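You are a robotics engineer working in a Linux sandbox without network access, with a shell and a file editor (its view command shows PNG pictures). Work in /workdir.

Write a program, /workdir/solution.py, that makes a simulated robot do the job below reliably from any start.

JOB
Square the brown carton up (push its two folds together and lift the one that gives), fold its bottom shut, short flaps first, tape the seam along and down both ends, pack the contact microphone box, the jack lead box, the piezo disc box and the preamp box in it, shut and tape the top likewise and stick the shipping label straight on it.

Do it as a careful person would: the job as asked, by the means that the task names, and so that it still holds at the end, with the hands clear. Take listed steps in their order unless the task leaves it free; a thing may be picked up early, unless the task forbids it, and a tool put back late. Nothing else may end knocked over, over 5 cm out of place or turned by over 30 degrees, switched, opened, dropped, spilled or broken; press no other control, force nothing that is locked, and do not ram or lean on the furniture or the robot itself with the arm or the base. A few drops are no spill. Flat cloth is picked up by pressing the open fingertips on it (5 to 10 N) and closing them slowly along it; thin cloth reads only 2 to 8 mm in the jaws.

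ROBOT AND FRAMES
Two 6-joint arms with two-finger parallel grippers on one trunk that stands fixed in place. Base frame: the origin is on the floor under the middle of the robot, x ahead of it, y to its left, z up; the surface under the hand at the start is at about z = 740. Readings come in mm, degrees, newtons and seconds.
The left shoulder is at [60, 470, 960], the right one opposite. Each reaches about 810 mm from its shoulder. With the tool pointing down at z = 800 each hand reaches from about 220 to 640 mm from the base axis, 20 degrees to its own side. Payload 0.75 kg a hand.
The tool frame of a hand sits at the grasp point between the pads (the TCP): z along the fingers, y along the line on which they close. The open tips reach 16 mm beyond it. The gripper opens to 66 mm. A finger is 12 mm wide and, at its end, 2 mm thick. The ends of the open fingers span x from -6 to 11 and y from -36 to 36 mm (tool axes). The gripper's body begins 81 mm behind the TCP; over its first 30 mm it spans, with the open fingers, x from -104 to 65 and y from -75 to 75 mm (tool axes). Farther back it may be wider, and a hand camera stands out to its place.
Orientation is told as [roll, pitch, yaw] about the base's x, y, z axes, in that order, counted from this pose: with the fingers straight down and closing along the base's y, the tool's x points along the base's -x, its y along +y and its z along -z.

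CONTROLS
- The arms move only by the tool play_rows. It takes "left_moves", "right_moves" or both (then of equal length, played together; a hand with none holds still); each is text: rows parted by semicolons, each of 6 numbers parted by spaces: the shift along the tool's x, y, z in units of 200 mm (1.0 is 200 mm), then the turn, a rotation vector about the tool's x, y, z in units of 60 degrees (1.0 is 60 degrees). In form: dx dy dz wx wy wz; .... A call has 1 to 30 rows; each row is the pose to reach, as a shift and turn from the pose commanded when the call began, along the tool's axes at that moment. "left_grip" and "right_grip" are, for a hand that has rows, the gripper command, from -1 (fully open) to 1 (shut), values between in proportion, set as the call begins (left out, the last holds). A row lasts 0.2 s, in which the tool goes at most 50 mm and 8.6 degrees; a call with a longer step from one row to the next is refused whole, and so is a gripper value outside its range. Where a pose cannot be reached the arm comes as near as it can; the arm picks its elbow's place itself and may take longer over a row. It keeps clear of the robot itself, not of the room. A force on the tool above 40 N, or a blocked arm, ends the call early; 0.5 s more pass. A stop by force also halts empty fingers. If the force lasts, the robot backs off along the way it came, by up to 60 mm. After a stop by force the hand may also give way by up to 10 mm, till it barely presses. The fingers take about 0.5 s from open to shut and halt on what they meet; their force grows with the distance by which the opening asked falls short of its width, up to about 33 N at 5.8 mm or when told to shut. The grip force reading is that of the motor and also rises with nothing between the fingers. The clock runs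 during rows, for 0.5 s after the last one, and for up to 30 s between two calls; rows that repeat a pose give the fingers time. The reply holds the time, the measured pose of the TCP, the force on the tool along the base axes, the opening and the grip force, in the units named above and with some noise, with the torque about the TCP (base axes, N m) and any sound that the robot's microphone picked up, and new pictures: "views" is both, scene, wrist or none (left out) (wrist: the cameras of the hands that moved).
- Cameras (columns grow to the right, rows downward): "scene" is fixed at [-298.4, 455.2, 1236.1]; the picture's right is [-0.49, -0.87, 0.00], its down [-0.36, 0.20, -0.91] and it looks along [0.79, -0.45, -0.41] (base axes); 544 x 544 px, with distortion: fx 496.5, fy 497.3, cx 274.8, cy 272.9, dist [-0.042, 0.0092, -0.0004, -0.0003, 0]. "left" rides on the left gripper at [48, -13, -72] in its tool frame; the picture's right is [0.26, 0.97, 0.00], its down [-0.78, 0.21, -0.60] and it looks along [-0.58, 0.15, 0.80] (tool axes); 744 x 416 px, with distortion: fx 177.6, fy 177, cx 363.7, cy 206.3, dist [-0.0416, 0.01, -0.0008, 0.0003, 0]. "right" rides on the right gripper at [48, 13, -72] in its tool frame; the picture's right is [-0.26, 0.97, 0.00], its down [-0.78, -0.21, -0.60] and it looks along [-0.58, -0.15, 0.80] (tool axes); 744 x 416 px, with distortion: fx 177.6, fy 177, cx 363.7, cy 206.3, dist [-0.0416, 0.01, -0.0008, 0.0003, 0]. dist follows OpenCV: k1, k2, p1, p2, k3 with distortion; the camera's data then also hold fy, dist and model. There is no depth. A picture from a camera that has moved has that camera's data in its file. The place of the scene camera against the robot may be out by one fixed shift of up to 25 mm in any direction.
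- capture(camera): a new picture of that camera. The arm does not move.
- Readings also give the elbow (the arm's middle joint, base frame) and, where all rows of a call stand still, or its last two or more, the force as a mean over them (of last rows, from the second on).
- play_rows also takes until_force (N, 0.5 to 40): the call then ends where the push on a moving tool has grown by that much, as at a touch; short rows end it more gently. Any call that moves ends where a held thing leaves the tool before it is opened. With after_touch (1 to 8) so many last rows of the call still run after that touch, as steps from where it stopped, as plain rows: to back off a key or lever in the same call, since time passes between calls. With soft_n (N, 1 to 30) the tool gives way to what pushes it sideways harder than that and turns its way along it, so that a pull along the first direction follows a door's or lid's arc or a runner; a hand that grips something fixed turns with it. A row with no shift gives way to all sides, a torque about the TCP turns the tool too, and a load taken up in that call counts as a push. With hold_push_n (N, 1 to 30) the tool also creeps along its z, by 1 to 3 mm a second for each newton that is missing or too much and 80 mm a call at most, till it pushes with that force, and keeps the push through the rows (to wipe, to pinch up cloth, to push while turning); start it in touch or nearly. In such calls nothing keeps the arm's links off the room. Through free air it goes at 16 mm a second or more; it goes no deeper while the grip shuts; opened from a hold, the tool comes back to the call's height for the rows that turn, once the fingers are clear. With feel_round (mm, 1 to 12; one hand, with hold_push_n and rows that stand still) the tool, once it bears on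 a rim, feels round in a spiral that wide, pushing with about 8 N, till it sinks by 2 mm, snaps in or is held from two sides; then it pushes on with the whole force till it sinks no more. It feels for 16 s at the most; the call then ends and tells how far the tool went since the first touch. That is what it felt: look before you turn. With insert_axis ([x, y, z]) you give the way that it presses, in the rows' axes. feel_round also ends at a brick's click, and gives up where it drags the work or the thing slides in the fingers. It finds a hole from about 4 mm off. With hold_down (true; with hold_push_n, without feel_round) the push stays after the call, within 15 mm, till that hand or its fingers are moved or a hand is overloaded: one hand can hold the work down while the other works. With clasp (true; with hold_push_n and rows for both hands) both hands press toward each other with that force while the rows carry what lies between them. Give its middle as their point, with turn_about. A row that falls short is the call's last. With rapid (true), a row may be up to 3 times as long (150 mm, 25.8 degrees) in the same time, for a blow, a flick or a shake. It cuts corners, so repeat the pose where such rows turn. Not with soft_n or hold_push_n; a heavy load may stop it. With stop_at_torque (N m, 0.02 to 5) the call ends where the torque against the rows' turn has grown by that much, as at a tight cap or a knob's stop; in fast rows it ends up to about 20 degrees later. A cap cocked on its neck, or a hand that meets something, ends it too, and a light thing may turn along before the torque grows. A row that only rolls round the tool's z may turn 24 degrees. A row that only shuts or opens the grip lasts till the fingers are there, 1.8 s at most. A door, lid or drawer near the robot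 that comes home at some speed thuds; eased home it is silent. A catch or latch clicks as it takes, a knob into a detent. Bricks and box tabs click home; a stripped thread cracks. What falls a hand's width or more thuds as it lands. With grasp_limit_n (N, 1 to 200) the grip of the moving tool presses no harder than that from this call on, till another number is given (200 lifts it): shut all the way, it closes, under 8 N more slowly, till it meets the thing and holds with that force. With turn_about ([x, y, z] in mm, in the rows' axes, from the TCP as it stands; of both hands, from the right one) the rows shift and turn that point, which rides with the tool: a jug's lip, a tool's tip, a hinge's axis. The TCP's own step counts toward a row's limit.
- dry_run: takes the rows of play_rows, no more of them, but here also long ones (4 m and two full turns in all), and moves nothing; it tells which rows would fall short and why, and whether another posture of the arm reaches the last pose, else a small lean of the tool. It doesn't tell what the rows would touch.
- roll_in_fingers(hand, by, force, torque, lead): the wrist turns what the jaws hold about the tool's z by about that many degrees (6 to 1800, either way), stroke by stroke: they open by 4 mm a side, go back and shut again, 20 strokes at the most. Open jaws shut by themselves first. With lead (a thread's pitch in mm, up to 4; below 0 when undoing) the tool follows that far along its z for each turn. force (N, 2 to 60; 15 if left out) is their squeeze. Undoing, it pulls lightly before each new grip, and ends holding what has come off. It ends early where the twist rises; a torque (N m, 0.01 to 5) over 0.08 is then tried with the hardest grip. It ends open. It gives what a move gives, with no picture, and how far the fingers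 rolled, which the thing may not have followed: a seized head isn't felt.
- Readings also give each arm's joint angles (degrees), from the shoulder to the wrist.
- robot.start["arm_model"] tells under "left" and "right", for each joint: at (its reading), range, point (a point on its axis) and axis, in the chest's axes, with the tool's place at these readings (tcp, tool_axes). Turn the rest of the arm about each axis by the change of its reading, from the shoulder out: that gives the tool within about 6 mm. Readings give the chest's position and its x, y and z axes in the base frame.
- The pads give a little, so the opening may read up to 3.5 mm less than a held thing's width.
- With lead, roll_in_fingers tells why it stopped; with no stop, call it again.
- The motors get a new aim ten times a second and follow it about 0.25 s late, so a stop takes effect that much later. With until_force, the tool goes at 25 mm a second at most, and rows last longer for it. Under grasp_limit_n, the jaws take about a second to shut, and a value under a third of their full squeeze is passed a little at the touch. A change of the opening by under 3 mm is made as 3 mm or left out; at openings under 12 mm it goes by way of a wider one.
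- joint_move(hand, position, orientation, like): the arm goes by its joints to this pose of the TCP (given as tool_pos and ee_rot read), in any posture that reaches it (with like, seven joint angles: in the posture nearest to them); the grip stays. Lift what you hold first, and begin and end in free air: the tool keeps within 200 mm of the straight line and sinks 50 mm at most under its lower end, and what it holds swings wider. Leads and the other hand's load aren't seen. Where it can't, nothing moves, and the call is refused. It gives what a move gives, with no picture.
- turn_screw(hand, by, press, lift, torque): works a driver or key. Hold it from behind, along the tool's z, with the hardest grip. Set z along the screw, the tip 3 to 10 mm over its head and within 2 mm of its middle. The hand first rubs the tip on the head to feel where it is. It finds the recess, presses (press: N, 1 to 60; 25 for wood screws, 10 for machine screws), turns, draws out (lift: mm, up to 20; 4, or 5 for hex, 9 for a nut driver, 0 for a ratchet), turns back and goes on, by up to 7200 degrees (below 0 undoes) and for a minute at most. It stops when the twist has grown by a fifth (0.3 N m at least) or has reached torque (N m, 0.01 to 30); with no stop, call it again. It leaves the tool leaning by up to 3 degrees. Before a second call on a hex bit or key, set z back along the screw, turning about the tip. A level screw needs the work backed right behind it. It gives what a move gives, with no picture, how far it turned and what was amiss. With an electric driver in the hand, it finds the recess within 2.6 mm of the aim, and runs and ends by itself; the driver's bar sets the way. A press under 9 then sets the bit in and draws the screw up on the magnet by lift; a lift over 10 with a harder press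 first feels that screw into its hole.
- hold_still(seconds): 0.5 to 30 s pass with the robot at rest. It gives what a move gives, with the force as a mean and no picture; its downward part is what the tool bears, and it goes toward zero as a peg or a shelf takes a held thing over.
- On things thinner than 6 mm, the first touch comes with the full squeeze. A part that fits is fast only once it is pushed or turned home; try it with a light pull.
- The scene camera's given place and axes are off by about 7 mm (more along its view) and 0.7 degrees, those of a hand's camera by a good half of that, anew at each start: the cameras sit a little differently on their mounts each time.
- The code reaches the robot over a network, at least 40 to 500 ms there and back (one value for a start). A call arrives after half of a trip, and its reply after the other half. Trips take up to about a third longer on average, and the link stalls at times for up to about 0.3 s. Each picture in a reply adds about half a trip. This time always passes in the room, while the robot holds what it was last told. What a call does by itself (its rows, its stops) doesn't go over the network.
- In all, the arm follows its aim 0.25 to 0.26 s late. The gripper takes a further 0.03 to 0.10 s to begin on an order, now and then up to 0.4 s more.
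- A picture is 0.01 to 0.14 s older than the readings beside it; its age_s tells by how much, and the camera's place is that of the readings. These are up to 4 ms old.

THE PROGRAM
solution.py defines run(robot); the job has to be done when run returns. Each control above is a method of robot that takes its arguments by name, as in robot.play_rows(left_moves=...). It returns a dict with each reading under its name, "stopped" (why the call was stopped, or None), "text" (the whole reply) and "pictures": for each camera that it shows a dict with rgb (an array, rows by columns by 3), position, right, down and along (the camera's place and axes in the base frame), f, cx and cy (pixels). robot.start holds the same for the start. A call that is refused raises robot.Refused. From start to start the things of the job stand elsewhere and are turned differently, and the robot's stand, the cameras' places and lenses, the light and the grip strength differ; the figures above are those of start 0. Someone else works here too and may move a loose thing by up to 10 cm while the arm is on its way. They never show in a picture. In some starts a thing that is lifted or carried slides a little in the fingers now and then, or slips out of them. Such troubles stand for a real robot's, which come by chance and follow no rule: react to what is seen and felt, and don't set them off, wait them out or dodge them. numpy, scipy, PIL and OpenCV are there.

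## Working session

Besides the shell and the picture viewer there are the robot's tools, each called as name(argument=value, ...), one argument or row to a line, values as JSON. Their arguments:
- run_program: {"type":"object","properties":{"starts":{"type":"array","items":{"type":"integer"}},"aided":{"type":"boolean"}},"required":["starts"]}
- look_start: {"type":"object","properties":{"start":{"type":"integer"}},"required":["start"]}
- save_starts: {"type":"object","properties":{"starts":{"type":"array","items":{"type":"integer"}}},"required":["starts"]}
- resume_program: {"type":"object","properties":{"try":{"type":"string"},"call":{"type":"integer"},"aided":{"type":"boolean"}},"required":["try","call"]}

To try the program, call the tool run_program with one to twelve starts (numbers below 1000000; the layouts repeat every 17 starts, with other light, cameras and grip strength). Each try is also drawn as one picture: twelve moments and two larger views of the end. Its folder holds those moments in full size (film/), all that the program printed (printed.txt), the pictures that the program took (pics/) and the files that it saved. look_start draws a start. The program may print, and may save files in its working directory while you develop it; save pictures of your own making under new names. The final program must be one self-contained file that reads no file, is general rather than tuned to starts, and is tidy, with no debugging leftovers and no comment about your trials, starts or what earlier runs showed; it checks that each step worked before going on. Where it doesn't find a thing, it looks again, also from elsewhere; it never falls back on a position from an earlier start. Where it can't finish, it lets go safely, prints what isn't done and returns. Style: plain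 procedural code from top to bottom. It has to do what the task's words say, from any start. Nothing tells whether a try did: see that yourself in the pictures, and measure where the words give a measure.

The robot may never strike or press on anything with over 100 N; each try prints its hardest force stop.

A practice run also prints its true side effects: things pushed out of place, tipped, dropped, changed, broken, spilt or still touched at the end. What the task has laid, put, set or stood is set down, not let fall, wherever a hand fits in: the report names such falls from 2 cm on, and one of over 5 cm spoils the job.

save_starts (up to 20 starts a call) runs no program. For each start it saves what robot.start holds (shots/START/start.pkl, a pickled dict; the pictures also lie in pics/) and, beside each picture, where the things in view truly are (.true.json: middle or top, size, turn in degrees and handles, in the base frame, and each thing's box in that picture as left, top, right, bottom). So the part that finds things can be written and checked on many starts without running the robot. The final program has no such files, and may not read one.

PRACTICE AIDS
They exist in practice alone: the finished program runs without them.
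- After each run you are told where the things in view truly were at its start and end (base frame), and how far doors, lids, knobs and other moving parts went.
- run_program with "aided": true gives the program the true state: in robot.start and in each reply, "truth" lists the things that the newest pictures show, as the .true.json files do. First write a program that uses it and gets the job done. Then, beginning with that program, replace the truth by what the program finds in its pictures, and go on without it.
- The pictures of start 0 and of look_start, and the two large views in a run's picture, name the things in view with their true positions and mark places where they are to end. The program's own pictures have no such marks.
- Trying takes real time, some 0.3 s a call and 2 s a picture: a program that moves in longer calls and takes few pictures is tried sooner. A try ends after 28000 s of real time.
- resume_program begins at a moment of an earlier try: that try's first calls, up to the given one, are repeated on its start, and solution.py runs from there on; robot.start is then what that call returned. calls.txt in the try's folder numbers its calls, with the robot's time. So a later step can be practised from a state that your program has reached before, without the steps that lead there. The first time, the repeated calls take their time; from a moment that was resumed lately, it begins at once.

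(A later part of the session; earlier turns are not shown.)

```bash
cd /workdir && sed -n 700,1350p solution.py
```

```text
def rays(view, pixels):
    flat = cv2.undistortPoints(pixels.reshape(-1, 1, 2).astype(float), view["lens"], view["dist"])[:, 0]
    ways = np.c_[flat, np.ones(len(flat))] @ eye(view)[1].T
    return ways / np.linalg.norm(ways, axis=1)[:, None]


def sample(image, pixels, outside=0):
    return cv2.remap(image, pixels.astype(np.float32), None, cv2.INTER_LINEAR, borderValue=outside)


def cast(origin, ways, solids):
    """How far each ray goes before it meets one of the solids."""
    normals, offsets, firsts = solids
    slope = ways @ normals.T + 1e-12
    t = (offsets - normals @ origin) / slope
    enter = np.maximum.reduceat(np.where(slope < 0, t, -1e9), firsts, axis=1)
    leave = np.minimum.reduceat(np.where(slope > 0, t, 1e9), firsts, axis=1)
    return np.where((enter < leave) & (enter > 0), enter, 1e4).min(axis=1)


def mask(view):
    """Note how far each pixel of a view sees before the robot is in the way; gives the pixels that see the table."""
    size = view["rgb"].shape
    grid = np.mgrid[1.5:size[0]:4, 1.5:size[1]:4][::-1].transpose(1, 2, 0)
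    origin, ways, body, parts = eye(view)[0], rays(view, grid), [], FIXTURES[1:]
    for h, (angles, width) in view["arms"].items():
        parts += finger_parts(fk(h, angles + S["offset"][h]), width)
        if h != view["camera"]:
            body += list(balls(h, angles + S["offset"][h], width)[2 * len(FINGER_BALLS):] - np.r_[origin, -5])
    body = np.array(body)
    along = ways @ body[:, :3].T
    meets = (along > 0) & (np.sum(body[:, :3] ** 2, axis=1) - along ** 2 < body[:, 3] ** 2)
    free = np.minimum(np.where(meets, along, 1e4).min(axis=1), cast(origin, ways, planes(parts)))
    view["free"] = cv2.resize(cv2.erode(free.reshape(grid.shape[:2]), np.ones((3, 3))), size[1::-1],
                              interpolation=cv2.INTER_NEAREST).astype(np.float32)
    return grid.reshape(-1, 2)[cast(origin, ways, planes(FIXTURES[:1])) < free]


def snap(camera):
    """A picture, white-balanced on the grey mat, with what it takes to place its camera."""
    reply = S["robot"].capture(camera=camera)
    picture = reply["pictures"][camera]
    if camera not in S["seat"]:
        p, R = reading(camera) if camera in HANDS else (ZERO, np.eye(3))
        S["seat"][camera] = (R.T @ (picture["position"] - p),
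                             R.T @ np.column_stack([picture["right"], picture["down"], picture["along"]]))
    view = dict(camera=camera, arms={h: (motors(h), opening(h)) for h in HANDS},
                rgb=np.array(picture["rgb"], np.float32), dist=np.array(picture.get("dist", np.zeros(5)), float),
                lens=V((picture["f"], 0, picture["cx"]), (0, picture.get("fy", picture["f"]), picture["cy"]), (0, 0, 1)))
    columns, rows = mask(view).astype(int).T
    colours = view["rgb"][rows, columns]
    grey = colours[(np.ptp(colours, axis=1) < 0.27 * colours.max(axis=1)) & (colours.max(axis=1) < 240)
                   & (colours.min(axis=1) > 70) & (colours[:, 2] > 0.87 * colours[:, 0])]
    S["cast"].setdefault(camera, [np.ones((1, 3))]).append(grey / grey.mean(axis=1, keepdims=True))
    view["rgb"] /= np.median(np.vstack(S["cast"][camera][:12]), axis=0)
    view["free"] *= camera not in S["blind"]
    return view


def contour(name, view, alone=False):
    """The edge points of a thing that a view shows as the border of a coloured face.

    Gives their numbers, their pixels, the way out of the face, and whether the thing ends there.
    """
    parts, origin = parts_of(name, WORLD[name]), eye(view)[0]
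    points = edge_points(parts)
    ways = np.vstack([shape["ways"] @ R.T for shape, p, R in parts])
    normals = np.vstack([shape["normals"][shape["faces"]] @ R.T for shape, p, R in parts])
    distance = np.linalg.norm(points - origin, axis=1)
    sight = (points - origin) / distance[:, None]
    shown = (np.sum(normals * sight[:, None], axis=2) < 0) & np.vstack([shape["broad"][shape["faces"]] for shape, p, R in parts])
    pixels = project(view, points)
    if alone:
        clear = cast(origin, sight, planes(parts)) > distance - 3
    else:
        clear = np.minimum(cast(origin, sight, obstacles(props=False)), sample(view["free"], pixels[None])[0]) > distance - 3
    ids = np.flatnonzero((shown.sum(axis=1) == 1) & clear)
    if not len(ids):
        return ids, pixels[ids], pixels[ids], clear[ids]
    pixels, outward = pixels[ids], normals[ids, shown[ids, 0].astype(int)]
    out = (project(view, points[ids] + ways[ids]) - pixels) @ V((0, 1), (-1, 0))
    sense = np.sign(np.sum(out * (project(view, points[ids] + outward) - pixels), axis=1))
    out *= (sense / (np.linalg.norm(out, axis=1) + 1e-9))[:, None]
    inside, outside = (cast(origin, rays(view, pixels + k * out), planes(parts)) < distance[ids] + 400 for k in (-3, 4))
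    return ids[inside], pixels[inside], out[inside], ~outside[inside]


def edges_near(name, view, pixels, out, scale, span=10):
    """Across each contour point: where colour edges lie (in steps of `scale` pixels) and how well they suit."""
    across = np.arange(-span - 3, span + 4) * scale
    image = cv2.GaussianBlur(view["rgb"], (0, 0), 0.5 * scale)
    lines = pixels[:, None] + across[:, None] * out[:, None]
    beside = (out @ V((0, 1), (-1, 0)))[:, None] * 1.5 * scale
    colours = sum(sample(image, lines + k * beside) for k in (-1, 0, 1)) / 3
    like, shades = likeness(name, colours), colours @ OPPONENTS.T
    step = np.linalg.norm(shades[:, 2:] - shades[:, :-2], axis=2)
    before, here, after = step[:, 1:-3], step[:, 2:-2], step[:, 3:-1]
    inside, outside = np.maximum(like[:, :-6], like[:, 1:-5]), np.minimum(like[:, 5:-1], like[:, 6:])
    seen = sample(view["free"], lines) > 150
    suit = (here > before) * (here >= after) * here / (here + 15) * inside * (1 - 0.65 * outside) * seen[:, :-6] * seen[:, 6:]
    return np.arange(-span, span + 1) + np.clip(0.5 * (after - before) / (2 * here - after - before + 1e-6), -0.5, 0.5), suit


def refine(names, views, unknowns, scales):
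    """Fit unknowns, each (holder, key, spread), so that the things' edges lie on those in the views."""
    spreads, total = V(*[spread for holder, key, spread in unknowns]), np.zeros(len(unknowns))
    for scale in scales:
        seen = [(name, view, *contour(name, view)[:3]) for name in names for view in views]
        seen = [entry for entry in seen if len(entry[2])]
        if not seen:
            return

        def across():
            points = {name: edge_points(parts_of(name, WORLD[name])) for name in names}
            return np.concatenate([np.sum((project(view, points[name][ids]) - pixels) * out, axis=1)
                                   for name, view, ids, pixels, out in seen]) / scale

        slopes = []
        for holder, key, spread in unknowns:
            holder[key] += 0.01 * spread
            slopes.append(across() / 0.01)
            holder[key] -= 0.01 * spread
        J, change = np.transpose(slopes), np.zeros(len(unknowns))
        places, suit = map(np.vstack, zip(*[edges_near(name, view, pixels, out, scale) for name, view, ids, pixels, out in seen]))
        for width in (4.5, 3.5, 2.6, 2, 1.5, 1.2, 1.2):
            weights = suit * np.exp(-0.5 * ((places - (J @ change)[:, None]) / width) ** 2)
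            weights /= (weights.sum(axis=1, keepdims=True) + 0.25) * 2 * width ** 2
            change = np.linalg.solve((J.T * weights.sum(axis=1)) @ J + np.eye(len(unknowns)),
                                     J.T @ np.sum(weights * places, axis=1) - total)
        total += change
        for (holder, key, spread), amount in zip(unknowns, change * spreads):
            holder[key] += amount


def matches(name, views, scale=1):
    """For each point of a thing's visible outline, whether it lies on a suitable edge. Glare on a box's top tells nothing."""
    found, heights = [], edge_points(parts_of(name, WORLD[name]))[:, 2]
    for view in views:
        ids, pixels, out, ends = contour(name, view)
        if ends.any():
            good = edges_near(name, view, pixels, out, scale, 2)[1].max(axis=1) > 0.15
            white = likeness("label", sample(view["rgb"], (pixels - 3 * out)[None]))[0] > 0.5
            found += list(good[ends & (good | ~(white & (heights[ids] > heights.mean() + 6) & (name in BOXES)))])
    return np.array(found)


def support(name, views):
    found = matches(name, views)
    return found.sum() / (len(found) + 6)


def try_angles(flap, views):
    """Find how far a flap has sprung back toward upright. Its present angle stays unless another suits the views clearly better."""
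    c, scores = WORLD["carton"], {}
    for angle in (c[flap], *np.arange(min(c[flap], 0) - 8, max(c[flap], 0) + 9, 8)):
        c[flap] = angle
        scores.setdefault(angle, np.sum(matches("carton", views, 2) - 0.7) + (0 if scores else 4))
    c[flap] = max(scores, key=scores.get)


def search(name, views, radius, turns):
    """The places (x, y, phi) round a thing's present one where its outline best parts its colour from the rest."""
    thing, step = WORLD[name], max(radius / 22, 5)
    shifts = np.mgrid[-radius:radius + 1:step, -radius:radius + 1:step, 0:1].reshape(3, -1).T
    maps = [cv2.GaussianBlur(np.where(view["free"] > 300, likeness(name, view["rgb"]), 0).astype(np.float32), (0, 0), 1.5)
            for view in views]
    first, found = thing["phi"], []
    for turn in turns:
        thing["phi"] = first + turn
        points, score = edge_points(parts_of(name, thing)), np.zeros(len(shifts))
        for view, like in zip(views, maps):
            origin = eye(view)[0]
            ids, pixels, out, ends = contour(name, view, alone=True)
            if ends.any():
                pick = np.flatnonzero(ends)[::1 + ends.sum() // 60]
                moved = points[ids[pick]] + shifts[:, None]
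                margin = out[pick] * (1.4 * step * view["lens"][0, 0] / np.linalg.norm(moved - origin, axis=2))[..., None]
                pixels = project(view, moved)
                seen = sample(view["free"], pixels + margin) > 300
                score += np.mean(seen * (sample(like, pixels - margin) - sample(like, pixels + margin)), axis=1)
        found += [(score[i], V(thing["x"], thing["y"], thing["phi"]) + shifts[i]) for i in np.argsort(-score)[:30]]
    thing["phi"], best = first, []
    for score, place in sorted(found, key=lambda entry: -entry[0]):
        if all(norm(place - other_place) > 25 for other_place in best):
            best.append(place)
    return best[:3]


# ---------------------------------------------------------------- finding things

LOOSE = dict(x=8, y=8, z=4, phi=10, roll=7, pitch=7)
FLAT = dict(x=8, y=8, z=1.5, phi=6)
LYING = dict(x=8, y=8, phi=4, theta=6)
UPRIGHT = dict(x=8, y=8, z=1, phi=5, theta=5, upper0=8, upper1=8, upper2=8, upper3=8)
SHUT = dict(x=4, y=4, phi=2, theta=3, lower0=5, lower2=5)
SPRUNG = 9
SHORT_FOLDED = dict(UPRIGHT, upper1=SPRUNG, upper3=SPRUNG)
LONG_FOLDED = dict(SHUT, x=8, y=8, phi=4, upper0=SPRUNG, upper2=SPRUNG)
CALIBRATION_VIEWS = ((280, 0, 70, 0), (250, -50, 55, -40), (270, 55, 60, 70), (300, 25, 42, -80), (250, -30, 50, 110),
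                     (270, 70, 50, 0), (280, -60, 60, 40), (210, 0, 62, -110), (330, 10, 38, 25))
COVERS = {"gun": V((80, 25, 0, 58), (140, -15, 0, 36), (180, -28, 0, 32), (-45, 0, 0, 20), (-92, 0, 0, 20)),
          "label": V((-30, 0, 0, 42), (30, 0, 0, 42))}
OTHER_VIEWS = ((300, 0, 70), (290, -60, 55), (290, 60, 55))


def middle_of(name):
    return np.mean([p for shape, p, R in parts_of(name, WORLD[name])], axis=0)


def unknowns_of(name, spreads):
    return [(WORLD[name], key, spread) for key, spread in spreads.items()]


def locate(name, views, spreads, radius=130, guesses=()):
    """Update a thing's pose from the views: near its last place or a guess, else within the radius. Tells whether it showed."""
    thing, last = WORLD[name], dict(WORLD[name])

    def attempt(**start):
        thing.update(last, **start)
        refine([name], views, unknowns_of(name, spreads), (5, 3, 2, 1, 1)["base" not in thing:])
        angles = {key: thing[key] for key in spreads if spreads[key] == SPRUNG}
        for flap in angles:
            try_angles(flap, views)
        if any(thing[flap] != angles[flap] for flap in angles):
            refine([name], views, unknowns_of(name, spreads), (3, 2, 1, 1))
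        return support(name, views), dict(thing)

    tries = [attempt(**start) for start in ({}, *guesses)]
    if "base" in thing:
        tries += [attempt(pitch=k * spreads["pitch"]) for k in (-2.2, 2.2)]
        if max(share for share, fit in tries) < 0.7:
            tries += [attempt(pitch=k * spreads["pitch"], **dict(zip("xyz", -slide * thing["base"][1][2])))
                      for slide in (10, 20, 30, 40) for k in (-2.2, 0)]
    elif tries[0][0] < 0.75 and radius:
        thing.update(last)
        turns = range(-90, 90, 15) if name in BOXES else range(-40, 41, 8)
        tries += [attempt(x=x, y=y, phi=phi) for x, y, phi in search(name, views, radius, turns)]
    share, best = max(tries, key=lambda entry: entry[0] + 0.06 * (entry is tries[0]))
    thing.update(best if share > 0.55 else last)
    return share > 0.55


def look_for(name, spreads, hands=HANDS):
    """Go and look at a thing, from other sides too if need be. Tells whether it showed."""
    views = []
    for standpoint, radius in zip(OTHER_VIEWS, (130, 250, 250)):
        turn_to({h: (middle_of(name) + 30 * SIDE[h] * EY * (len(hands) - 1), *standpoint) for h in hands})
        views = views[-3:] + [snap(camera) for camera in (*hands, "scene")]
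        if locate(name, views, spreads, radius):
            return True
    return False


def find(name, spreads, hands=HANDS):
    if not look_for(name, spreads, hands):
        raise Failed("the %s is not to be seen" % name)
    return WORLD[name]


def reach_for(name, spreads, paths, width):
    """Swing to the start of paths that lead to a thing. Tells whether the thing is still in its place."""
    thing, last = WORLD[name], dict(WORLD[name])
    reach(paths, {h: width for h in paths})
    settle(paths)
    views = [snap(camera) for camera in (*paths, "scene")]
    if not locate(name, views, spreads):
        return np.sum(matches(name, views) - 0.3) > -8
    if norm([thing[key] - last[key] for key in ("x", "y", "phi")]) > 9:
        return False
    thing.update(last)
    return True


def take(h, name, way, grasp):
    """Note that a hand takes a thing up. The way is a pair of tool poses, at the thing's place and above it."""
    S["origin"].setdefault(name, (way, WORLD.pop(name)))
    carry(h, name, grasp)


def carry(h, name, grasp):
    """Note that a hand holds a thing, at the pose `grasp` in the tool's frame."""
    (p, R), cover = grasp, COVERS.get(name, V((0, 0, 0, 48)))
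    S["holding"][h], S["grasp"][h], S["held"][h] = name, grasp, np.c_[p + cover[:, :3] @ R.T, cover[:, 3]]
    if name == "gun":
        S["load"][h], S["contact"][h] = (3.5, p + R @ V(70, 16, 0)), p + R @ ROLLER


def empty(h):
    S["holding"][h], S["held"][h], S["load"][h], S["contact"][h] = None, np.zeros((0, 4)), (0.0, ZERO), 16 * EZ
< truncated lines 290-350 >
...("carton", [view]) for view in views], 15) > 0.6


def fit_scene(view):
    """Shift and turn the scene camera till it shows the flat carton where that lies. Tells whether it does."""
    mount, fits = S["mount"]["scene"], []
    mount[:] = 0
    p, R = eye(view)
    way = middle_of("carton") - p
    for x, y, phi in search("carton", [view], 260, [0]):
        seen = unit(V(x, y, TABLE + CARD) - p)
        mount[:] = np.r_[way - norm(way) * seen, np.degrees(R.T @ np.cross(seen, unit(way)))] / 2
        refine(["carton"], [view], mount_unknowns("scene"), (4, 3, 2, 1, 1))
        fits.append((support("carton", [view]), list(mount)))
    share, mount[:] = max(fits)
    return share > 0.55


def calibrate():
    """Find the flat carton, and calibrate the arms and the cameras on it."""
    S["props"] = [(block(600, 1400, 160), V(500, 0, TABLE), np.eye(3))]
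    c = WORLD["carton"] = dict(x=450, y=0, z=0, phi=90, theta=2, tilt=0, **flaps("upper", 0, 0, 0, 0), **flaps("lower", 0, 0, 0, 0))
    swing({h: parked(h) for h in HANDS}, {h: 66 for h in HANDS})
    scene = snap("scene")
    for standpoint in OTHER_VIEWS:
        turn_to({h: (middle_of("carton") + 30 * SIDE[h] * EY, *standpoint) for h in HANDS})
        views = [snap(h) for h in HANDS]
        c["x"], c["y"], c["phi"] = search("carton", views, 250, range(-20, 21, 10))[0]
        target = middle_of("carton")
        S["props"][1:] = [(LEAFLET, level(target, TABLE), np.eye(3))]
        for i in range(len(CALIBRATION_VIEWS)):
            turn_to({h: (target + 70 * SIDE[h] * EY, *CALIBRATION_VIEWS[i - 3 * (h == "left")]) for h in HANDS[::(-1) ** i]})
            views += [snap(h) for h in HANDS]
        agree = fit_arms(views)
        for h in HANDS:
            resync(h)
        if agree:
            break
    else:
        raise Failed("the cameras do not agree on the carton")
    S["props"][1:] = [(LEAFLET, level(middle_of("carton"), TABLE), np.eye(3))]
    S["blind"] = [] if fit_scene(scene) else ["scene"]


def survey():
    """Find the boxes on the carton's left, and the tape gun and the label on its right."""
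    target, views = middle_of("carton"), []
    for standpoint in OTHER_VIEWS:
        turn_to({"left": (target + 330 * EY, *standpoint), "right": (target - 360 * EY + 30 * EZ, *standpoint)})
        views += [snap(h) for h in HANDS]
    views.append(snap("scene"))
    S["props"] = S["props"][1:]
    guesses = [(name, 310, TABLE + 6 + size[2] / 2, LOOSE) for name, size in BOXES.items()]
    for name, aside, z, spreads in guesses + [("gun", -290, TABLE + 29, FLAT), ("label", -430, TABLE + 75, FLAT)]:
        WORLD[name] = dict(x=target[0], y=target[1] + aside, z=z, phi=0, roll=0, pitch=0)
        if not locate(name, views, spreads, 230):
            find(name, spreads, HANDS[aside < 0:][:1])
    note_feeder()


def note_feeder():
    """Note the feeder under the label as a thing to keep clear of."""
    phi = WORLD["label"]["phi"]
    S["props"][1:] = [(block(118, 120, 148), level(middle_of("label"), TABLE) + 26 * heading(phi), about_z(phi))]


# ---------------------------------------------------------------- squaring and folding the carton

BENCH = (385.0, -25.0)
PLACE = (379.0, -36.0, 140.0)


def glide(poses, keys, n=6, pushes=None, **options):
    """Move the hands through poses(*key) along the keys; pushes(*key) gives the forces wanted at each key."""
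    paths = [poses(*key) for key in between(keys, n)]
    forces = [pushes(*key) for key in between(keys, n)] if pushes else None
    return play({h: [entry[h] for entry in paths] for h in paths[0]}, push=forces, **options)


def withdraw(hands, by):
    """Let go of any push and move the hands away, and toward their shoulders where the reach demands it."""
    goals = {}
    for h in hands:
        resync(h)
        home = unit(level(shoulder(h) - aim(h)[0]))
        choices = [shifted(aim(h), by + back * home) for back in (0, 10, 25, 50)]
        goals[h] = next((goal for goal in choices if follow(h, line(aim(h), goal, evenly(8)), S["q"][h])), aim(h))
    go(goals, 15)


def paths_of(poses, keys):
    return {h: [poses(*key)[h] for key in keys] for h in poses(*keys[0])}


def headroom(paths, width, *but):
    """How far the hands, without their fingers, keep from the room and the things along the paths; -99 if out of reach."""
    plans, solids = {h: trace(h, path) for h, path in paths.items()}, planes(FIXTURES + things_about(*but))
    if not all(plans.values()):
        return -99
    return min(gaps(balls(h, q, width)[2 * len(FINGER_BALLS):], solids).min() for h, plan in plans.items() for q in plan)


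def things_about(*but):
    return S["props"] + [SIDE_WALL] + [part for name in WORLD if name not in but for part in parts_of(name, WORLD[name])]


def finger_room(pose, width, *but):
    """How far the fingers keep from the things at a pose."""
    return distance_between(finger_parts(pose, width), things_about(*but))


def spread_tube(force):
    """Push the two folds together, lift the right one and, if it gives, swing it well up so that the tube stays open."""
    c = WORLD["carton"]
    u, w, flat = heading(c["phi"]), heading(c["phi"] - 90), c["theta"]
    corner = V(c["x"], c["y"], TABLE) - (LONG - SHORT * cosd(flat)) / 2 * u
    edges = {"left": V(-1.5, 0, 16), "right": V(-5.5, 0, 4)}

    def poses(lane, theta, gap, lift, lean_left, lean_right, *forces):
        left = frame(-u * sind(lean_left) - EZ * cosd(lean_left), u)
        right = frame(u * sind(lean_right) - EZ * cosd(lean_right), -u)
        foot = corner + lane * w + lift * EZ
        return {"left": (foot + (LONG + gap) * u + 10 * sind(lean_left) * EZ - left @ edges["left"], left),
                "right": (foot - (SHORT * cosd(theta) + gap) * u + (7 + SHORT * sind(theta)) * EZ - right @ edges["right"], right)}

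    def pushes(*key):
        return {"left": -key[-2] * u - key[-1] * EZ, "right": key[-2] * u}

    def room(lane):
        return min(finger_room(pose, 0, "carton") for pose in poses(lane, flat, 5, 0, 25, -2).values())

    def span():
        return norm(np.subtract(*[where(h)[0] + where(h)[1] @ edges[h] for h in HANDS]))

    lane = max(range(-36, 37, 6), key=lambda lane: min(room(lane), 10) - abs(lane) / 20)
    down, push, lift, swing_up, back = ([(lane, *key) for key in keys] for keys in (
        [(flat, 5, 70, 25, -2, 0, 0), (flat, 5, 14, 25, -2, 0, 0)],
        [(flat, 5, 0, 25, -2, 0, 2), (flat, 0, 0, 25, -2, 4, 4), (flat, 0, 0, 25, -2, force, 5)],
        [(flat + 4, 0, 0, 25, -2, force, 5), (flat + 10, 0, 0, 25, -2, force, 5), (flat + 24, 0, 0, 25, -2, 0.6 * force, 4)],
        [(48, 0, 0, 27, 3, 5, 3), (66, 0, 0, 30, 8, 2, 2), (44, 0, 0, 27, 3, 0, 0), (22, 0, 0, 25, -2, 0, 0),
         (22, 6, 10, 25, -2, 0, 0)],
        [(flat, 0, 0, 25, -2, 5, 2), (flat, 3, 0, 25, -2, 0, 0)]))
    if not reach_for("carton", LYING, paths_of(poses, down + push + lift + swing_up), 0):
        return
    glide(poses, down, 5)
    settle(HANDS)
    if glide(poses, down[-1:] + push, 4, pushes) and span() > LONG + SHORT - 8:
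        before = span()
        if glide(poses, push[-1:] + lift, 5, pushes):
            gave = 4 < before - span() < 30
            glide(poses, lift[-1:] + (swing_up if gave else back), 6, pushes)
            if gave:
                c.update(zip("xy", corner + (LONG - SHORT * cosd(20)) / 2 * u), theta=20)
    withdraw(HANDS, 70 * EZ)


def stand_up():
    """Pinch the upper layer's near flap and swing the tube upright. If it does not come down on its flaps, lay it back."""
    c = WORLD["carton"]
    start, height = V(c["x"], c["y"], TABLE) + (DEEP / 2 + FLAP) * heading(c["phi"] - 90), 5 + SHORT * sind(c["theta"])
    end = V(BENCH[0] - 25, np.clip(c["y"], -62, BENCH[1]), TABLE)

    def poses(tilt, lift, back):
        share = (tilt / 90) ** 2
        R = about_z((c["phi"] - 90) * (1 - share))
        flap = R @ about_y(45 + tilt * 5 / 9)
        hinge = start + (end - start) * share + lift * EZ + R @ about_y(tilt) @ V(-DEEP - FLAP, 0, height)
        return {"right": (hinge - (FLAP - 8) * flap[:, 0] - back * R[:, 0], frame(flap @ heading(50), flap @ heading(-40)))}

    path = [(0, 10, 20), (0, -38, 20), (0, -38, 0), (0, 0, 0), (20, 12, 0), (45, 30, 0), (70, 30, 0), (90, 24, 0), (90, -2, 0)]
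    swing({"left": parked("left")})
    if not reach_for("carton", LYING, paths_of(poses, path), 62):
        return
    if glide(poses, path[:3], 5):
        glide(poses, path[2:4], 3, grips={"right": 0})
        stay(["right"])
        if opening("right") > 1 and glide(poses, path[3:], 6):
            if lag("right")[2] > -15:
                c.update(x=end[0] + CARD + SHORT / 2 * sind(c["theta"]), y=end[1], z=TABLE + FLAP + DEEP / 2, phi=90, tilt=90)
            else:
                glide(poses, path[:2:-1], 6)
                glide(poses, path[3:1:-1], 3, grips={"right": 62})
    grip(["right"], 40)
    withdraw(["right"], -55 * aim("right")[1][:, 2])


def twist_square(beyond):
    """Hold both short flaps, turn them past square against the creases' spring, and back."""
    c = WORLD["carton"]

    def poses(x, y, phi, theta, lift):
        out = heading(phi + theta - 90)
        return {h: (V(x, y, c["z"] + DEEP / 2 + FLAP - 12 + lift) + SIDE[h] * (104 * heading(phi) + 1.5 * out),
                    frame(-EZ, heading(phi + theta)) @ about_y(-14 * (h == "left"))) for h in HANDS}

    now, (x, y) = (c["x"], c["y"], c["phi"], c["theta"]), BENCH
    keys = [(*now, 36), (*now, 22), (*now, 0), (*now, 10), (x, y, 90, (c["theta"] + 90) / 2, 10), (x, y, 92, 90, 10),
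            (x, y, 95, beyond, 10), (x, y, 100, 88, 10), (x, y, 100, 88, -2), (x, y, 100, 88, 40)]
    if not reach_for("carton", UPRIGHT, paths_of(poses, keys), 32):
        return
    glide(poses, keys[:3], 4)
    grip(HANDS, 0)
    if min(map(opening, HANDS)) > 1:
        glide(poses, keys[2:7], 8)
        glide(poses, keys[6:9], 8)
        c.update(x=x, y=y, phi=100, theta=88)
    grip(HANDS, 40)
    go({h: shifted(aim(h), 40 * EZ) for h in HANDS}, 12)


def crease_short_flaps(place, gap):
    """Fold both short flaps in and pinch their creases, so that they stay down; carry the carton to (x, y, phi) by them."""
    c = WORLD["carton"]

    def poses(x, y, phi, lift, left, right, radius, width, lean):
        hands, ahead = {}, heading(phi - 90) * max(radius - 44, 0) / 150
        for h, angle in zip(HANDS, (left, right)):
            out = SIDE[h] * heading(phi)
            hinge = V(x, y, c["z"] + DEEP / 2 - 4 + lift) + LONG / 2 * out
            up, side = EZ * cosd(lean) + out * sind(lean), out * cosd(lean) - EZ * sind(lean)
            hands[h] = tip(on_flap(hinge, out, angle, radius, 4) + width / 2 * side, frame(ahead - up, heading(phi + 90)))
        return hands

    now, rest = (c["x"], c["y"], c["phi"], 0), np.minimum(V(c["upper1"], c["upper3"]) - 12, 60)
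    pinch, there = (156, 156, 33, gap, 22), (*place, 0)
    keys = [(*now, *rest, 100, 66, 25), (*now, *rest, 58, 66, 25), (*now, *(rest + 90) / 2, 52, 66, 25), (*now, 90, 90, 46, 66, 25),
            (*now, 120, 120, 40, 66, 25), (*now, *pinch), (*now[:3], 6, *pinch), (*place, 6, *pinch), (*there, *pinch),
            (*there, 110, 110, 42, 66, 25), (*there, 60, 60, 55, 66, 25), (*there, 45, 45, 85, 66, 25)]
    if not reach_for("carton", UPRIGHT, paths_of(poses, keys), 66):
        return
    glide(poses, keys[:6], 5)
    grip(HANDS, gap, 4)
    glide(poses, keys[5:9], 7)
    grip(HANDS, 66, 2)
    glide(poses, keys[8:], 4)
    c.update(zip(("x", "y", "phi"), place), upper1=95, upper3=95)


def on_flap(hinge, out, angle, radius, above):
    return hinge + radius * (EZ * cosd(angle) - out * sind(angle)) + above * (out * cosd(angle) + EZ * sind(angle))


def carton_top():
    """The middle of the carton's top, the way to its left end and the way to its back."""
    c = WORLD["carton"]
    return V(c["x"], c["y"], c["z"] + DEEP / 2), heading(c["phi"]), heading(c["phi"] - 90)


def shut_long_flaps():
    """Fold the front flap with the right hand and the back flap with the left, which then holds both down.

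    The left hand first braces the back flap low down, with about the force that a flap takes. Tells whether they are shut.
    """
    top, u, v = carton_top()
    force = 5 if abs(WORLD["carton"]["upper2"]) < 18 else 2.5
    right, left = frame(v * sind(42) - EZ * cosd(42), u) @ about_y(17), frame(-EZ * cosd(40) - u * sind(40), u)

    def poses(back, back_radius, front, front_radius, *forces):
        hinge = top + (SHORT + CARD) / 2 * v
        behind = on_flap(hinge, v, back, back_radius, 2) if back > 0 else on_flap(hinge, v, back, FLAP, 2) + (back_radius - FLAP) * EZ
        return {"left": tip(behind + max(back, 0) / 3.6 * u - 33 * v + 3.5 * EZ, left),
                "right": tip(on_flap(top - (SHORT + CARD) / 2 * v, -v, front, front_radius, 4) - max(front, 0) / 5 * u
                             - 33 * (v * cosd(42) + EZ * sind(42)), right)}

    def pushes(*key):
        return {"left": -key[4] * v - key[5] * EZ, "right": key[4] * v - key[6] * EZ}

    back, front = (min(WORLD["carton"][flap], 0) - 8 for flap in ("upper0", "upper2"))
    low, first = 40 - back / 7, min(-max(back, front) / 14, 2.5)
    keys = [(back, 110, front, 115, 0, 0, 0), (back, low, front, 57, 0, 0, 0), (back * 0.6, low, front * 0.6, 57, first, 0, 0),
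            (back * 0.3, 42, front * 0.3, 57, first, 0, 0), (0, 41, 0, 57, first, 0, 0),
            (2, 40, 14, 57, force, 0, 0), (2, 40, 28, 58, force, 0, 2), (2, 40, 45, 56, 0.8 * force, 0, 4),
            (2, 40, 68, 50, 0.35 * force, 0, 5), (0, 40, 90, 45, 0.35 * force, 0, 8), (0, 57, 90, 45, 1, 0, 8),
            (14, 58, 90, 45, force + 1, 0, 8), (28, 59, 90, 45, force + 1, 2, 8), (45, 56, 90, 45, 0.8 * force, 4, 8),
            (68, 50, 90, 45, 2, 7, 8), (90, 44, 90, 45, 0, 10, 8), (90, 44, 90, 45, 0, 16, 0)]
    if not reach_for("carton", UPRIGHT, paths_of(poses, keys), 66):
        return False
    glide(poses, keys[:2], 6)
    for last, key in zip(keys[1:], keys[2:]):
        if not (glide(poses, [last, key], 4, pushes) and catch_up(v)):
            withdraw(["left"], 30 * v + 65 * EZ)
            withdraw(["right"], 70 * (EZ - v))
            return False
    relax("left")
    go({"right": shifted(aim("right"), 70 * (EZ - v))}, 15)
    c = WORLD["carton"]
    c.update(flaps("upper", 90, 92, 90, 92), theta=90)
    if locate("carton", [snap("right"), snap("scene")], SHUT, 0) and abs(lag("left")[2]) < 8:
        return True
    withdraw(["left"], 80 * EZ)
    return False


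def hold_down(pose, force):
    """Set the left fingertips down at the pose and press."""
    path = line(aim("left"), pose, evenly(5)) + [pose] * 3
    play({"left": path}, push=[{"left": -force * share * EZ} for share in (0, 0, 0, 0, 0.15, 0.5, 0.85, 1)])
    correct("left", EZ)


def hold_long_flaps():
    """Hold long flaps that are already shut. Tells whether the hand bears on them."""
```

```bash
cd /workdir && sed -n 1350,1720p solution.py
```

```text
    """Hold long flaps that are already shut. Tells whether the hand bears on them."""
    top, u, v = carton_top()
    pose = tip(top + 25 * u + 5 * EZ, frame(-EZ * cosd(40) - u * sind(40), u))
    if not reach_for("carton", SHUT, {"left": [shifted(pose, 75 * EZ), pose]}, 66):
        return False
    go({"left": shifted(pose, 25 * EZ)}, 10)
    hold_down(pose, 16)
    if abs(lag("left")[2]) < 8:
        return True
    withdraw(["left"], 80 * EZ)
    return False


def catch_up(way):
    """Push harder, or less hard, till both hands have got as far along the way as they were aimed. Tells whether they do."""
    for _ in range(5):
        late = [h for h in HANDS if abs(lag(h) @ way) > 5]
        if not late:
            return True
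        for h in late:
            correct(h, EZ)
        if not stay(HANDS, 2):
            return False
    return max(abs(lag(h) @ way) for h in HANDS) < 9


# ---------------------------------------------------------------- taping

GUN_IN_HAND = dict(x=5, y=1, z=3, phi=1.5, roll=1.5, pitch=4)
GUN_ON_SEAM = dict(x=1, z=1, pitch=3)
TAIL = 50


def on_handle(gun, along=4, up=0, lean=32, tilt=0):
    """The tool's pose for a grip on the gun's handle, leaning along it and tilted across it."""
    p, R = pose_of(gun)
    return p + R @ V(along, 0, up - 7), R @ spin(tilt * EX) @ frame(V(sind(lean), 0, -cosd(lean)), np.sign(lean) * EX)


def drag_gun():
    """Drag the gun out of a tight spot by a part of its handle that lies free, to its first place or a roomy one next to that."""
    gun = WORLD["gun"]
    first = S["origin"]["gun"][1] if "gun" in S["origin"] else gun
    place = max((dict(first, y=first["y"] + shift) for shift in (0, 15, -15, 30, -30, 45, -45)),
                key=lambda place: min(finger_room(on_handle(place), 54, "gun"), 12))
    along = max(range(-96, 1, 12), key=lambda along: min(finger_room(on_handle(gun, along, 0, -5), 38, "gun"), 12) + along / 50)
    path = [on_handle(spot, along, up, -5) for spot, up in ((gun, 85), (gun, 30), (gun, 0), (place, 1), (place, 85))]
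    if not reach_for("gun", FLAT, {"right": path}, 38):
        return
    if go({"right": path[1]}, 12) and settle(["right"]) and go({"right": path[2]}, 6):
        grip(["right"], 0, 4)
        if holds("right", 22) and go({"right": path[3]}, 5):
            gun.update(place)
    grip(["right"], 38)
    withdraw(["right"], 85 * EZ)


def take_gun():
    """Grip the gun's handle next to the roll and lift it. Tells whether it sits well in the jaws.

    Its weight may turn it in the jaws till its tail rests on the hand.
    """
    gun = find("gun", FLAT, ["right"])
    if finger_room(on_handle(gun), 54, "gun") < 6:
        drag_gun()
        return False

    def poses(tilt, side):
        return [on_handle(gun, up=up, tilt=side * (tilt + up / 8)) for up in (70, 0, 150)]

    tilt, side = max(((tilt, side) for tilt in (0, 2, 4, 6, 8) for side in (-1, 1)),
                     key=lambda choice: min(slack("right", poses(*choice)), 11) - choice[0] / 4)
    near, grasp, above = poses(tilt, side)
    if not reach_for("gun", FLAT, {"right": [near, grasp, above]}, 54):
        return False
    if go({"right": grasp}, 14) and settle(["right"]):
        grip(["right"], 0, 4)
    if not holds("right", 22):
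        grip(["right"], 54)
        go({"right": near})
        return False
    hanging = frame(V(sind(41), 0, -cosd(41)), EX).T
    take("right", "gun", (grasp, above), (hanging @ V(-1, 0, 8), hanging))
    go({"right": above}, 10)
    look_in_hand("right", "gun", GUN_IN_HAND, ("right", "scene"))
    if norm(S["grasp"]["right"][0] - hanging @ V(-1, 0, 8)) < 10:
        return True
    lay_back("right")
    return False


def tape_seam(press):
    """Roll the tape up the right end, along the seam and down the left end, and cut it there. The left hand holds the carton.

    Tells whether the tape was heard to run off in one piece.
    """
    top, u, v = carton_top()
    wall, lid, cant, aside, rest = LONG / 2 + CARD + 12, CARD / 2 + 12, 0, 0, opening("right")

    def poses(along, height, lean, *forces):
        """The roller's place along the seam and over the carton's top, and the gun's lean about it."""
        top, u, v = carton_top()
        R = frame(-v, -EZ * cosd(lean) - u * sind(lean)) @ about_y(cant)
        roller = top + along * u + height * EZ + aside * v
        return {"left": aim("left"), "right": bring("right", (roller - R @ ROLLER, R))}

    def choose_cant(keys):
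        """Cant the roller as far as the arm's reach demands."""
        nonlocal cant
        for cant in range(0, 16, 2):
            plan = trace("right", paths_of(poses, keys)["right"])
            if plan and min(q[2] for q in plan) > 34:
                return

    def pushes(along, height, lean, forward, down):
        return {"left": -(12 + press + min(abs(forward), 4) - down / 2) * EZ, "right": forward * u - down * EZ}

    def roll(keys, normal=None, n=5):
        """Go on through the keys, trimming the hand's lag but for its part along the normal of the face that is taped."""
        for key in keys:
            glide(poses, [course[-1], key], n, pushes)
            course.append(key)
            if norm(lag("right")) > 40 or not -3 < opening("right") - rest < 4.5:
                raise Failed("the tape gun is held up")
            if normal is not None:
                correct("right", normal)
            if norm(lag("left")[:2]) > 4:
                correct("left", EZ)

    def pried():
        """By how much the push on the roller forces the jaws apart. The roller then trails the hand's reading."""
        return np.clip(opening("right") - rest, 0, 2)

    def reached():
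        return touch_point("right") @ u - 8 * pried()

    course = [(-wall - 30, 25, -32, 0, 0)]
    outline = course + [(-wall - 22, -TAIL, -40), (-wall, lid, -20), (0, lid, -12),
                        (wall, lid, 45), (wall, -TAIL, 57), (wall, -TAIL, 30)]
    look_at_seam()
    for _ in range(2):
        choose_cant(outline)
        reach({"right": paths_of(poses, outline)["right"]})
        settle(["right"])
        if not look_in_hand("right", "gun", GUN_IN_HAND, ("right", "scene")):
            raise Failed("the tape gun is not to be seen in the hand")
        if angle_between(poses(*course[0])["right"][1], aim("right")[1]) < 4:
            break

    # Press the tape's end on and roll up the right wall.
    roll([(-wall - 22, -TAIL, -40, 0, 0)], ZERO, 9)
    look_at_seam()
    rest = opening("right")
    roll([(-wall - 10, -TAIL, -40, 0, 0)], ZERO, 3)
    S["heard"] = ""
    for force in press + np.arange(4):
        roll([(-wall, -TAIL, -40, force, 0)], u)
        if rips() or pried() > 0.5:
            break
    felt = reached()
    roll([(-wall, -32, -38, force, -2)], u)
    S["heard"] = ""
    roll([(-wall, -12, -30, force, -2), (-wall, -6, -26, 4, -2)], u)

    # Feel the way over the edge, and follow the seam.
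    along, height = 4 - wall, lid - 5
    for step in range(18):
        last = reached()
        roll([(along, height, -21, 2, -1)], n=3 if step else 5)
        if reached() - felt > 18:
            break
        if pried() > 0.45 and height < lid + 10:
            height += 3.5
        else:
            along, height = along + 3, min(height, lid) + (2 if reached() - last < 1.5 else 0.5)
    else:
        raise Failed("the tape gun does not get over the carton's edge")
    roll([(max(along + 4, -103), lid, -20, 1.5, 3)], n=3)
    roll([(-80, lid, -18, 1, press)], EZ)
    look_in_hand("right", "gun", GUN_ON_SEAM, ("right", "scene"))
    choose_cant(outline[3:])
    roll([(-55, lid, -16, 1, press + 1), (-30, lid, -15, 1, press + 1)], EZ)
    hold_from_behind(top, u, v)
    look_at_seam()
    roll([(5, lid, -12, 1, press + 1), (40, lid, -5, 1, press + 2), (70, lid, 12, 1, press + 1)], EZ, 7)
    look_at_seam()
    roll([(92, lid, 28, 0, press - 1)], EZ, 7)

    # Go on till the roller sinks behind the other edge.
    felt = touch_point("right")
    for more in range(0, 20, 4):
        roll([(wall - 12 + more, lid - 1, 40, 0, 3)], n=4)
        if (felt - touch_point("right"))[2] > 5:
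            break
    for more in range(0, 30, 3):
        roll([(wall - 3 + more, -3, 48, -1, 1)], n=3 if more else 5)
        if (felt - touch_point("right"))[2] > 13:
            break
    else:
        raise Failed("the tape gun does not get over the carton's edge")
    roll([(wall + 1, -8, 53, -3, 1)], n=4)
    look_at_seam()
    choose_cant(outline[5:])
    whole, S["heard"] = rips() > 5 and "snap" not in S["heard"], ""

    # Roll down the left wall, where a gun that pries the jaws apart drifts aside, and tip the gun to cut.
    force, drift = press + 1.5, np.interp(S["contact"]["right"][0], (130, 155), (0, 7))
    for heights in ((-12, -22, -32, -41, -TAIL), (-32, -14, -23, -32, -41, -TAIL)):
        for height in heights:
            aside = 2 + drift * max(pried(), 1)
            roll([(wall, height, 57, -force, 1)], u, 4)
            force += rips() < 1 + (height < -30) and force < press + 5 and pried() < 1.6
        if rips() > 1 or rips() and pried() >= 1.6:
            break
    whole &= rips() > 0
    roll([(wall, -TAIL, 46, -press / 2, 0), (wall + 2, -TAIL, 36, -press / 2, 0)], u)
    roll([(wall + 30, -TAIL + 10, 32, 0, 0), (wall + 30, lid + 25, 15, 0, 0)], ZERO, 7)
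    return whole


def rips():
    """How often the tape was heard to run off its roll; it does so about every 25 mm."""
    return S["heard"].count("rip")


def look_at_seam():
    """Follow the carton, which may sway toward its back while it stands on open flaps."""
    c, (top, u, v) = WORLD["carton"], carton_top()
    swayed = dict(zip("xy", top + 14 * v), lower0=c["lower0"] + 11, lower2=c["lower2"] - 11)
    locate("carton", [snap("scene")], SHUT, 0, [swayed] * int(c["lower1"] < 45))


def hold_from_behind(top, u, v):
    """Move the left hand from the seam to the back flap, where it keeps the carton from sliding."""
    back = about_z(16) @ v
    side = tip(top + 15 * u + 55 * v + 4 * EZ, frame(-back * sind(56) - EZ * cosd(56), back))
    now = aim("left")
    S["push"]["left"] = ZERO
    go({"left": shifted(now, 20 * u + 25 * EZ)}, 8)
    go({"left": shifted(now, 60 * u + 50 * v + 45 * EZ)}, 18)
    go({"left": shifted(side, 25 * EZ + 10 * v)}, 18)
    settle(["left"])
    hold_down(side, 14)


def tail_shows(view, end):
    """Whether the tape runs down an end of the carton (1: left, -1: right): the wall's middle then differs in colour from its sides."""
    top, u, v = carton_top()
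    across, down = np.meshgrid(np.arange(-44, 45, 2), np.arange(6, 46))
    wall = top + end * (LONG / 2 + CARD) * u + across[..., None] * v - down[..., None] * EZ
    shades, off = np.log(sample(view["rgb"], project(view, wall)) + 1), np.abs(across[0])
    contrasts = [norm(np.median(band[:, off < 16], axis=(0, 1)) - np.median(band[:, off > 30], axis=(0, 1)))
                 for band in np.split(shades - shades[..., 1:2], 5)]
    return min(contrasts) > 0.035


def tails_show():
    """Look at both ends of the carton, from a second side if need be. Tells whether the tape runs down both."""
    unseen = HANDS
    for standpoints in (dict(left=(200, 0, 40), right=(200, 75, 35)), dict(left=(200, 35, 52), right=(200, 40, 52))):
        top, u, v = carton_top()
        turn_to({h: (top + SIDE[h] * LONG / 2 * u - 40 * EZ, *standpoints[h]) for h in unseen[::-1]})
        views = {h: snap(h) for h in HANDS}
        locate("carton", [*views.values(), snap("scene")], SHUT)
        unseen = [h for h in unseen if not tail_shows(views[h], SIDE[h])]
        if not unseen:
            return True
    return False


# ---------------------------------------------------------------- turning over and packing

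SLOTS = {"contact microphone box": (35, 0, -15, 16, 0), "jack lead box": (-35, 0, 15, 16, 0),
         "piezo disc box": (42, 90, 10, 12, 36), "preamp box": (-37, -90, -10, 12, 32)}
BOX_IN_HAND = dict(x=5, y=1, z=4, phi=2, roll=2, pitch=6)
FLOOR = TABLE + 7.5


def cradle(place, flip):
    """Cradle two opposite corners in the open jaws and carry the carton to (x, y, phi).

    With flip it is rolled half a turn about that diagonal on the way, onto its taped end.
    """
    c, corner = WORLD["carton"], V(LONG / 2 + CARD, SHORT / 2 + CARD)
    skew, z = bearing(corner), TABLE + (CARD + DEEP) / 2 if flip else c["z"]

    def poses(x, y, z, diagonal, roll, gap, force):
        T, pitch, hands = spin(roll * heading(diagonal)), 32 * cosd(roll) if flip else 55, {}
        for h in HANDS:
            out, up = SIDE[h] * T @ heading(diagonal + skew - 45), T @ EZ
            edge = V(x, y, z) + (-28 if flip else 22) * up + SIDE[h] * norm(corner) * heading(diagonal)
            hands[h] = tip(edge + out * (gap - 33 + 6 * abs(sind(pitch))), frame(-out * cosd(pitch) - up * sind(pitch), up))
        return hands

    def pushes(*key):
        return {h: -SIDE[h] * key[-1] * heading(key[3]) for h in HANDS}

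    def stations(pose, *keys):
        return [(*np.add(pose, (0, 0, up, 0, 0)), gap, force) for up, gap, force in keys]

    now, end = (c["x"], c["y"], c["z"], c["phi"] - skew, 0), (*place[:2], z, place[2] + (skew if flip else -skew), 180 * flip)
    clasp = stations(now, (60, 45, 0), (0, 45, 0), (0, 0, 0), (0, 0, 10))
    air = [(400, -15, 935, 100, angle, 0, 10) for angle in range(0, 181, 15)] if flip else stations(now, (18, 0, 10))
    down = stations(end, (18, 0, 10), (-5, 0, 10), (0, 0, 0), (16, 42, 0), (70, 46, 0))
    if not reach_for("carton", SHUT, paths_of(poses, clasp + air + down), 66):
        return
    glide(poses, clasp, 6, pushes)
    glide(poses, clasp[-1:] + air[:1], 8, pushes)
    if flip:
        glide(poses, air, 2, pushes)
        c.update(z=z, **flaps("upper", 0, 0, 0, 0), **flaps("lower", 90, 90, 90, 90))
    glide(poses, air[-1:] + down[:1], 13, pushes)
    glide(poses, down, 5, pushes)
    c.update(zip(("x", "y", "phi"), place))


def spread_long_flaps(place):
    """Pinch the long flaps, turn the carton to (x, y, phi) by them, and bend them outward to make room for the hand."""
    c = WORLD["carton"]

    def poses(x, y, phi, lift, angle, radius, lean, along, width, *forces):
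        hands = {}
        for h in HANDS:
            u, out = SIDE[h] * heading(phi), SIDE[h] * heading(phi - 90)
            hinge = V(x, y, c["z"] + DEEP / 2 + lift) + (SHORT + CARD) / 2 * out + along * u
            up, side = EZ * cosd(lean) + out * sind(lean), out * cosd(lean) - EZ * sind(lean)
            hands[h] = tip(on_flap(hinge, out, angle, radius, -min(width, 2)) + width / 2 * side,
                           frame(-up * cosd(20) - u * sind(20), u))
        return hands

    def pushes(*key):
        return {h: SIDE[h] * key[-2] * heading(key[2] - 90) - key[-1] * EZ for h in HANDS}

    now = (c["x"], c["y"], c["phi"])
    keys = [(*now, 0, 0, 105, 0, 45, 0, 0, 0), (*now, 0, 0, 50, 0, 45, 0, 0, 0), (*now, 6, 0, 50, 0, 45, 0, 0, 0)]
    keys += [(*place, *key) for key in (
        (6, 0, 50, 0, 45, 0, 0, 0), (-2, 0, 50, 0, 45, 0, 0, 0), (0, 9, 54, 0, 45, 30, 0, 0), (0, 9, 54, 0, 0, 30, 0, 0),
        (0, -14, 54, 10, 0, 30, 3, 0), (0, -38, 54, 24, 0, 30, 4, 2), (0, -60, 54, 28, 0, 30, 2, 4), (0, -85, 56, 25, 0, 30, 0, 5),
        (0, -105, 56, 15, 0, 30, -1, 5), (0, -60, 56, 15, 0, 30, 0, 0), (0, -25, 105, 15, 0, 30, 0, 0))]
    if not reach_for("carton", UPRIGHT, paths_of(poses, keys), 40):
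        return
    glide(poses, keys[:2], 5)
    grip(HANDS, 0)
    if min(map(opening, HANDS)) < 1:
        grip(HANDS, 40)
        withdraw(HANDS, 55 * EZ)
        return
    glide(poses, keys[1:3], 2)
    glide(poses, keys[2:4], 12)
    glide(poses, keys[3:5], 4)
    grip(HANDS, 30)
    glide(poses, keys[4:], 5, pushes)
    c.update(zip(("x", "y", "phi"), place), upper0=-50, upper2=-50)


def pitched(roll, pitch):
    """Tool axes that point down, leaning about the x axis by roll and toward it by pitch."""
    return spin(roll * EX) @ frame(V(-sind(pitch), 0, -cosd(pitch)), EX)


def slot_pose(name):
    """The tool's pose that sets the held box down in its slot. The hand leans clear of the carton's wall."""
    (top, u, v), (across, turn, roll, pitch, under), (place, axes) = carton_top(), SLOTS[name], S["grasp"]["left"]
    R = about_z(bearing(u) + turn) @ pitched(roll, pitch)
    return level(top, FLOOR + under + np.abs(R @ axes)[2] @ BOXES[name] / 2) + across * v - R @ place, R


def box_grasp(name):
    """The tool's pose for the best grip across a box's width."""
    (p, R), height, choices = pose_of(WORLD[name]), BOXES[name][2], []
    for turn, roll, pitch in ((a, b, c) for a in (0, 180) for b in (0, -12, 12) for c in (6, 15, 24)):
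```

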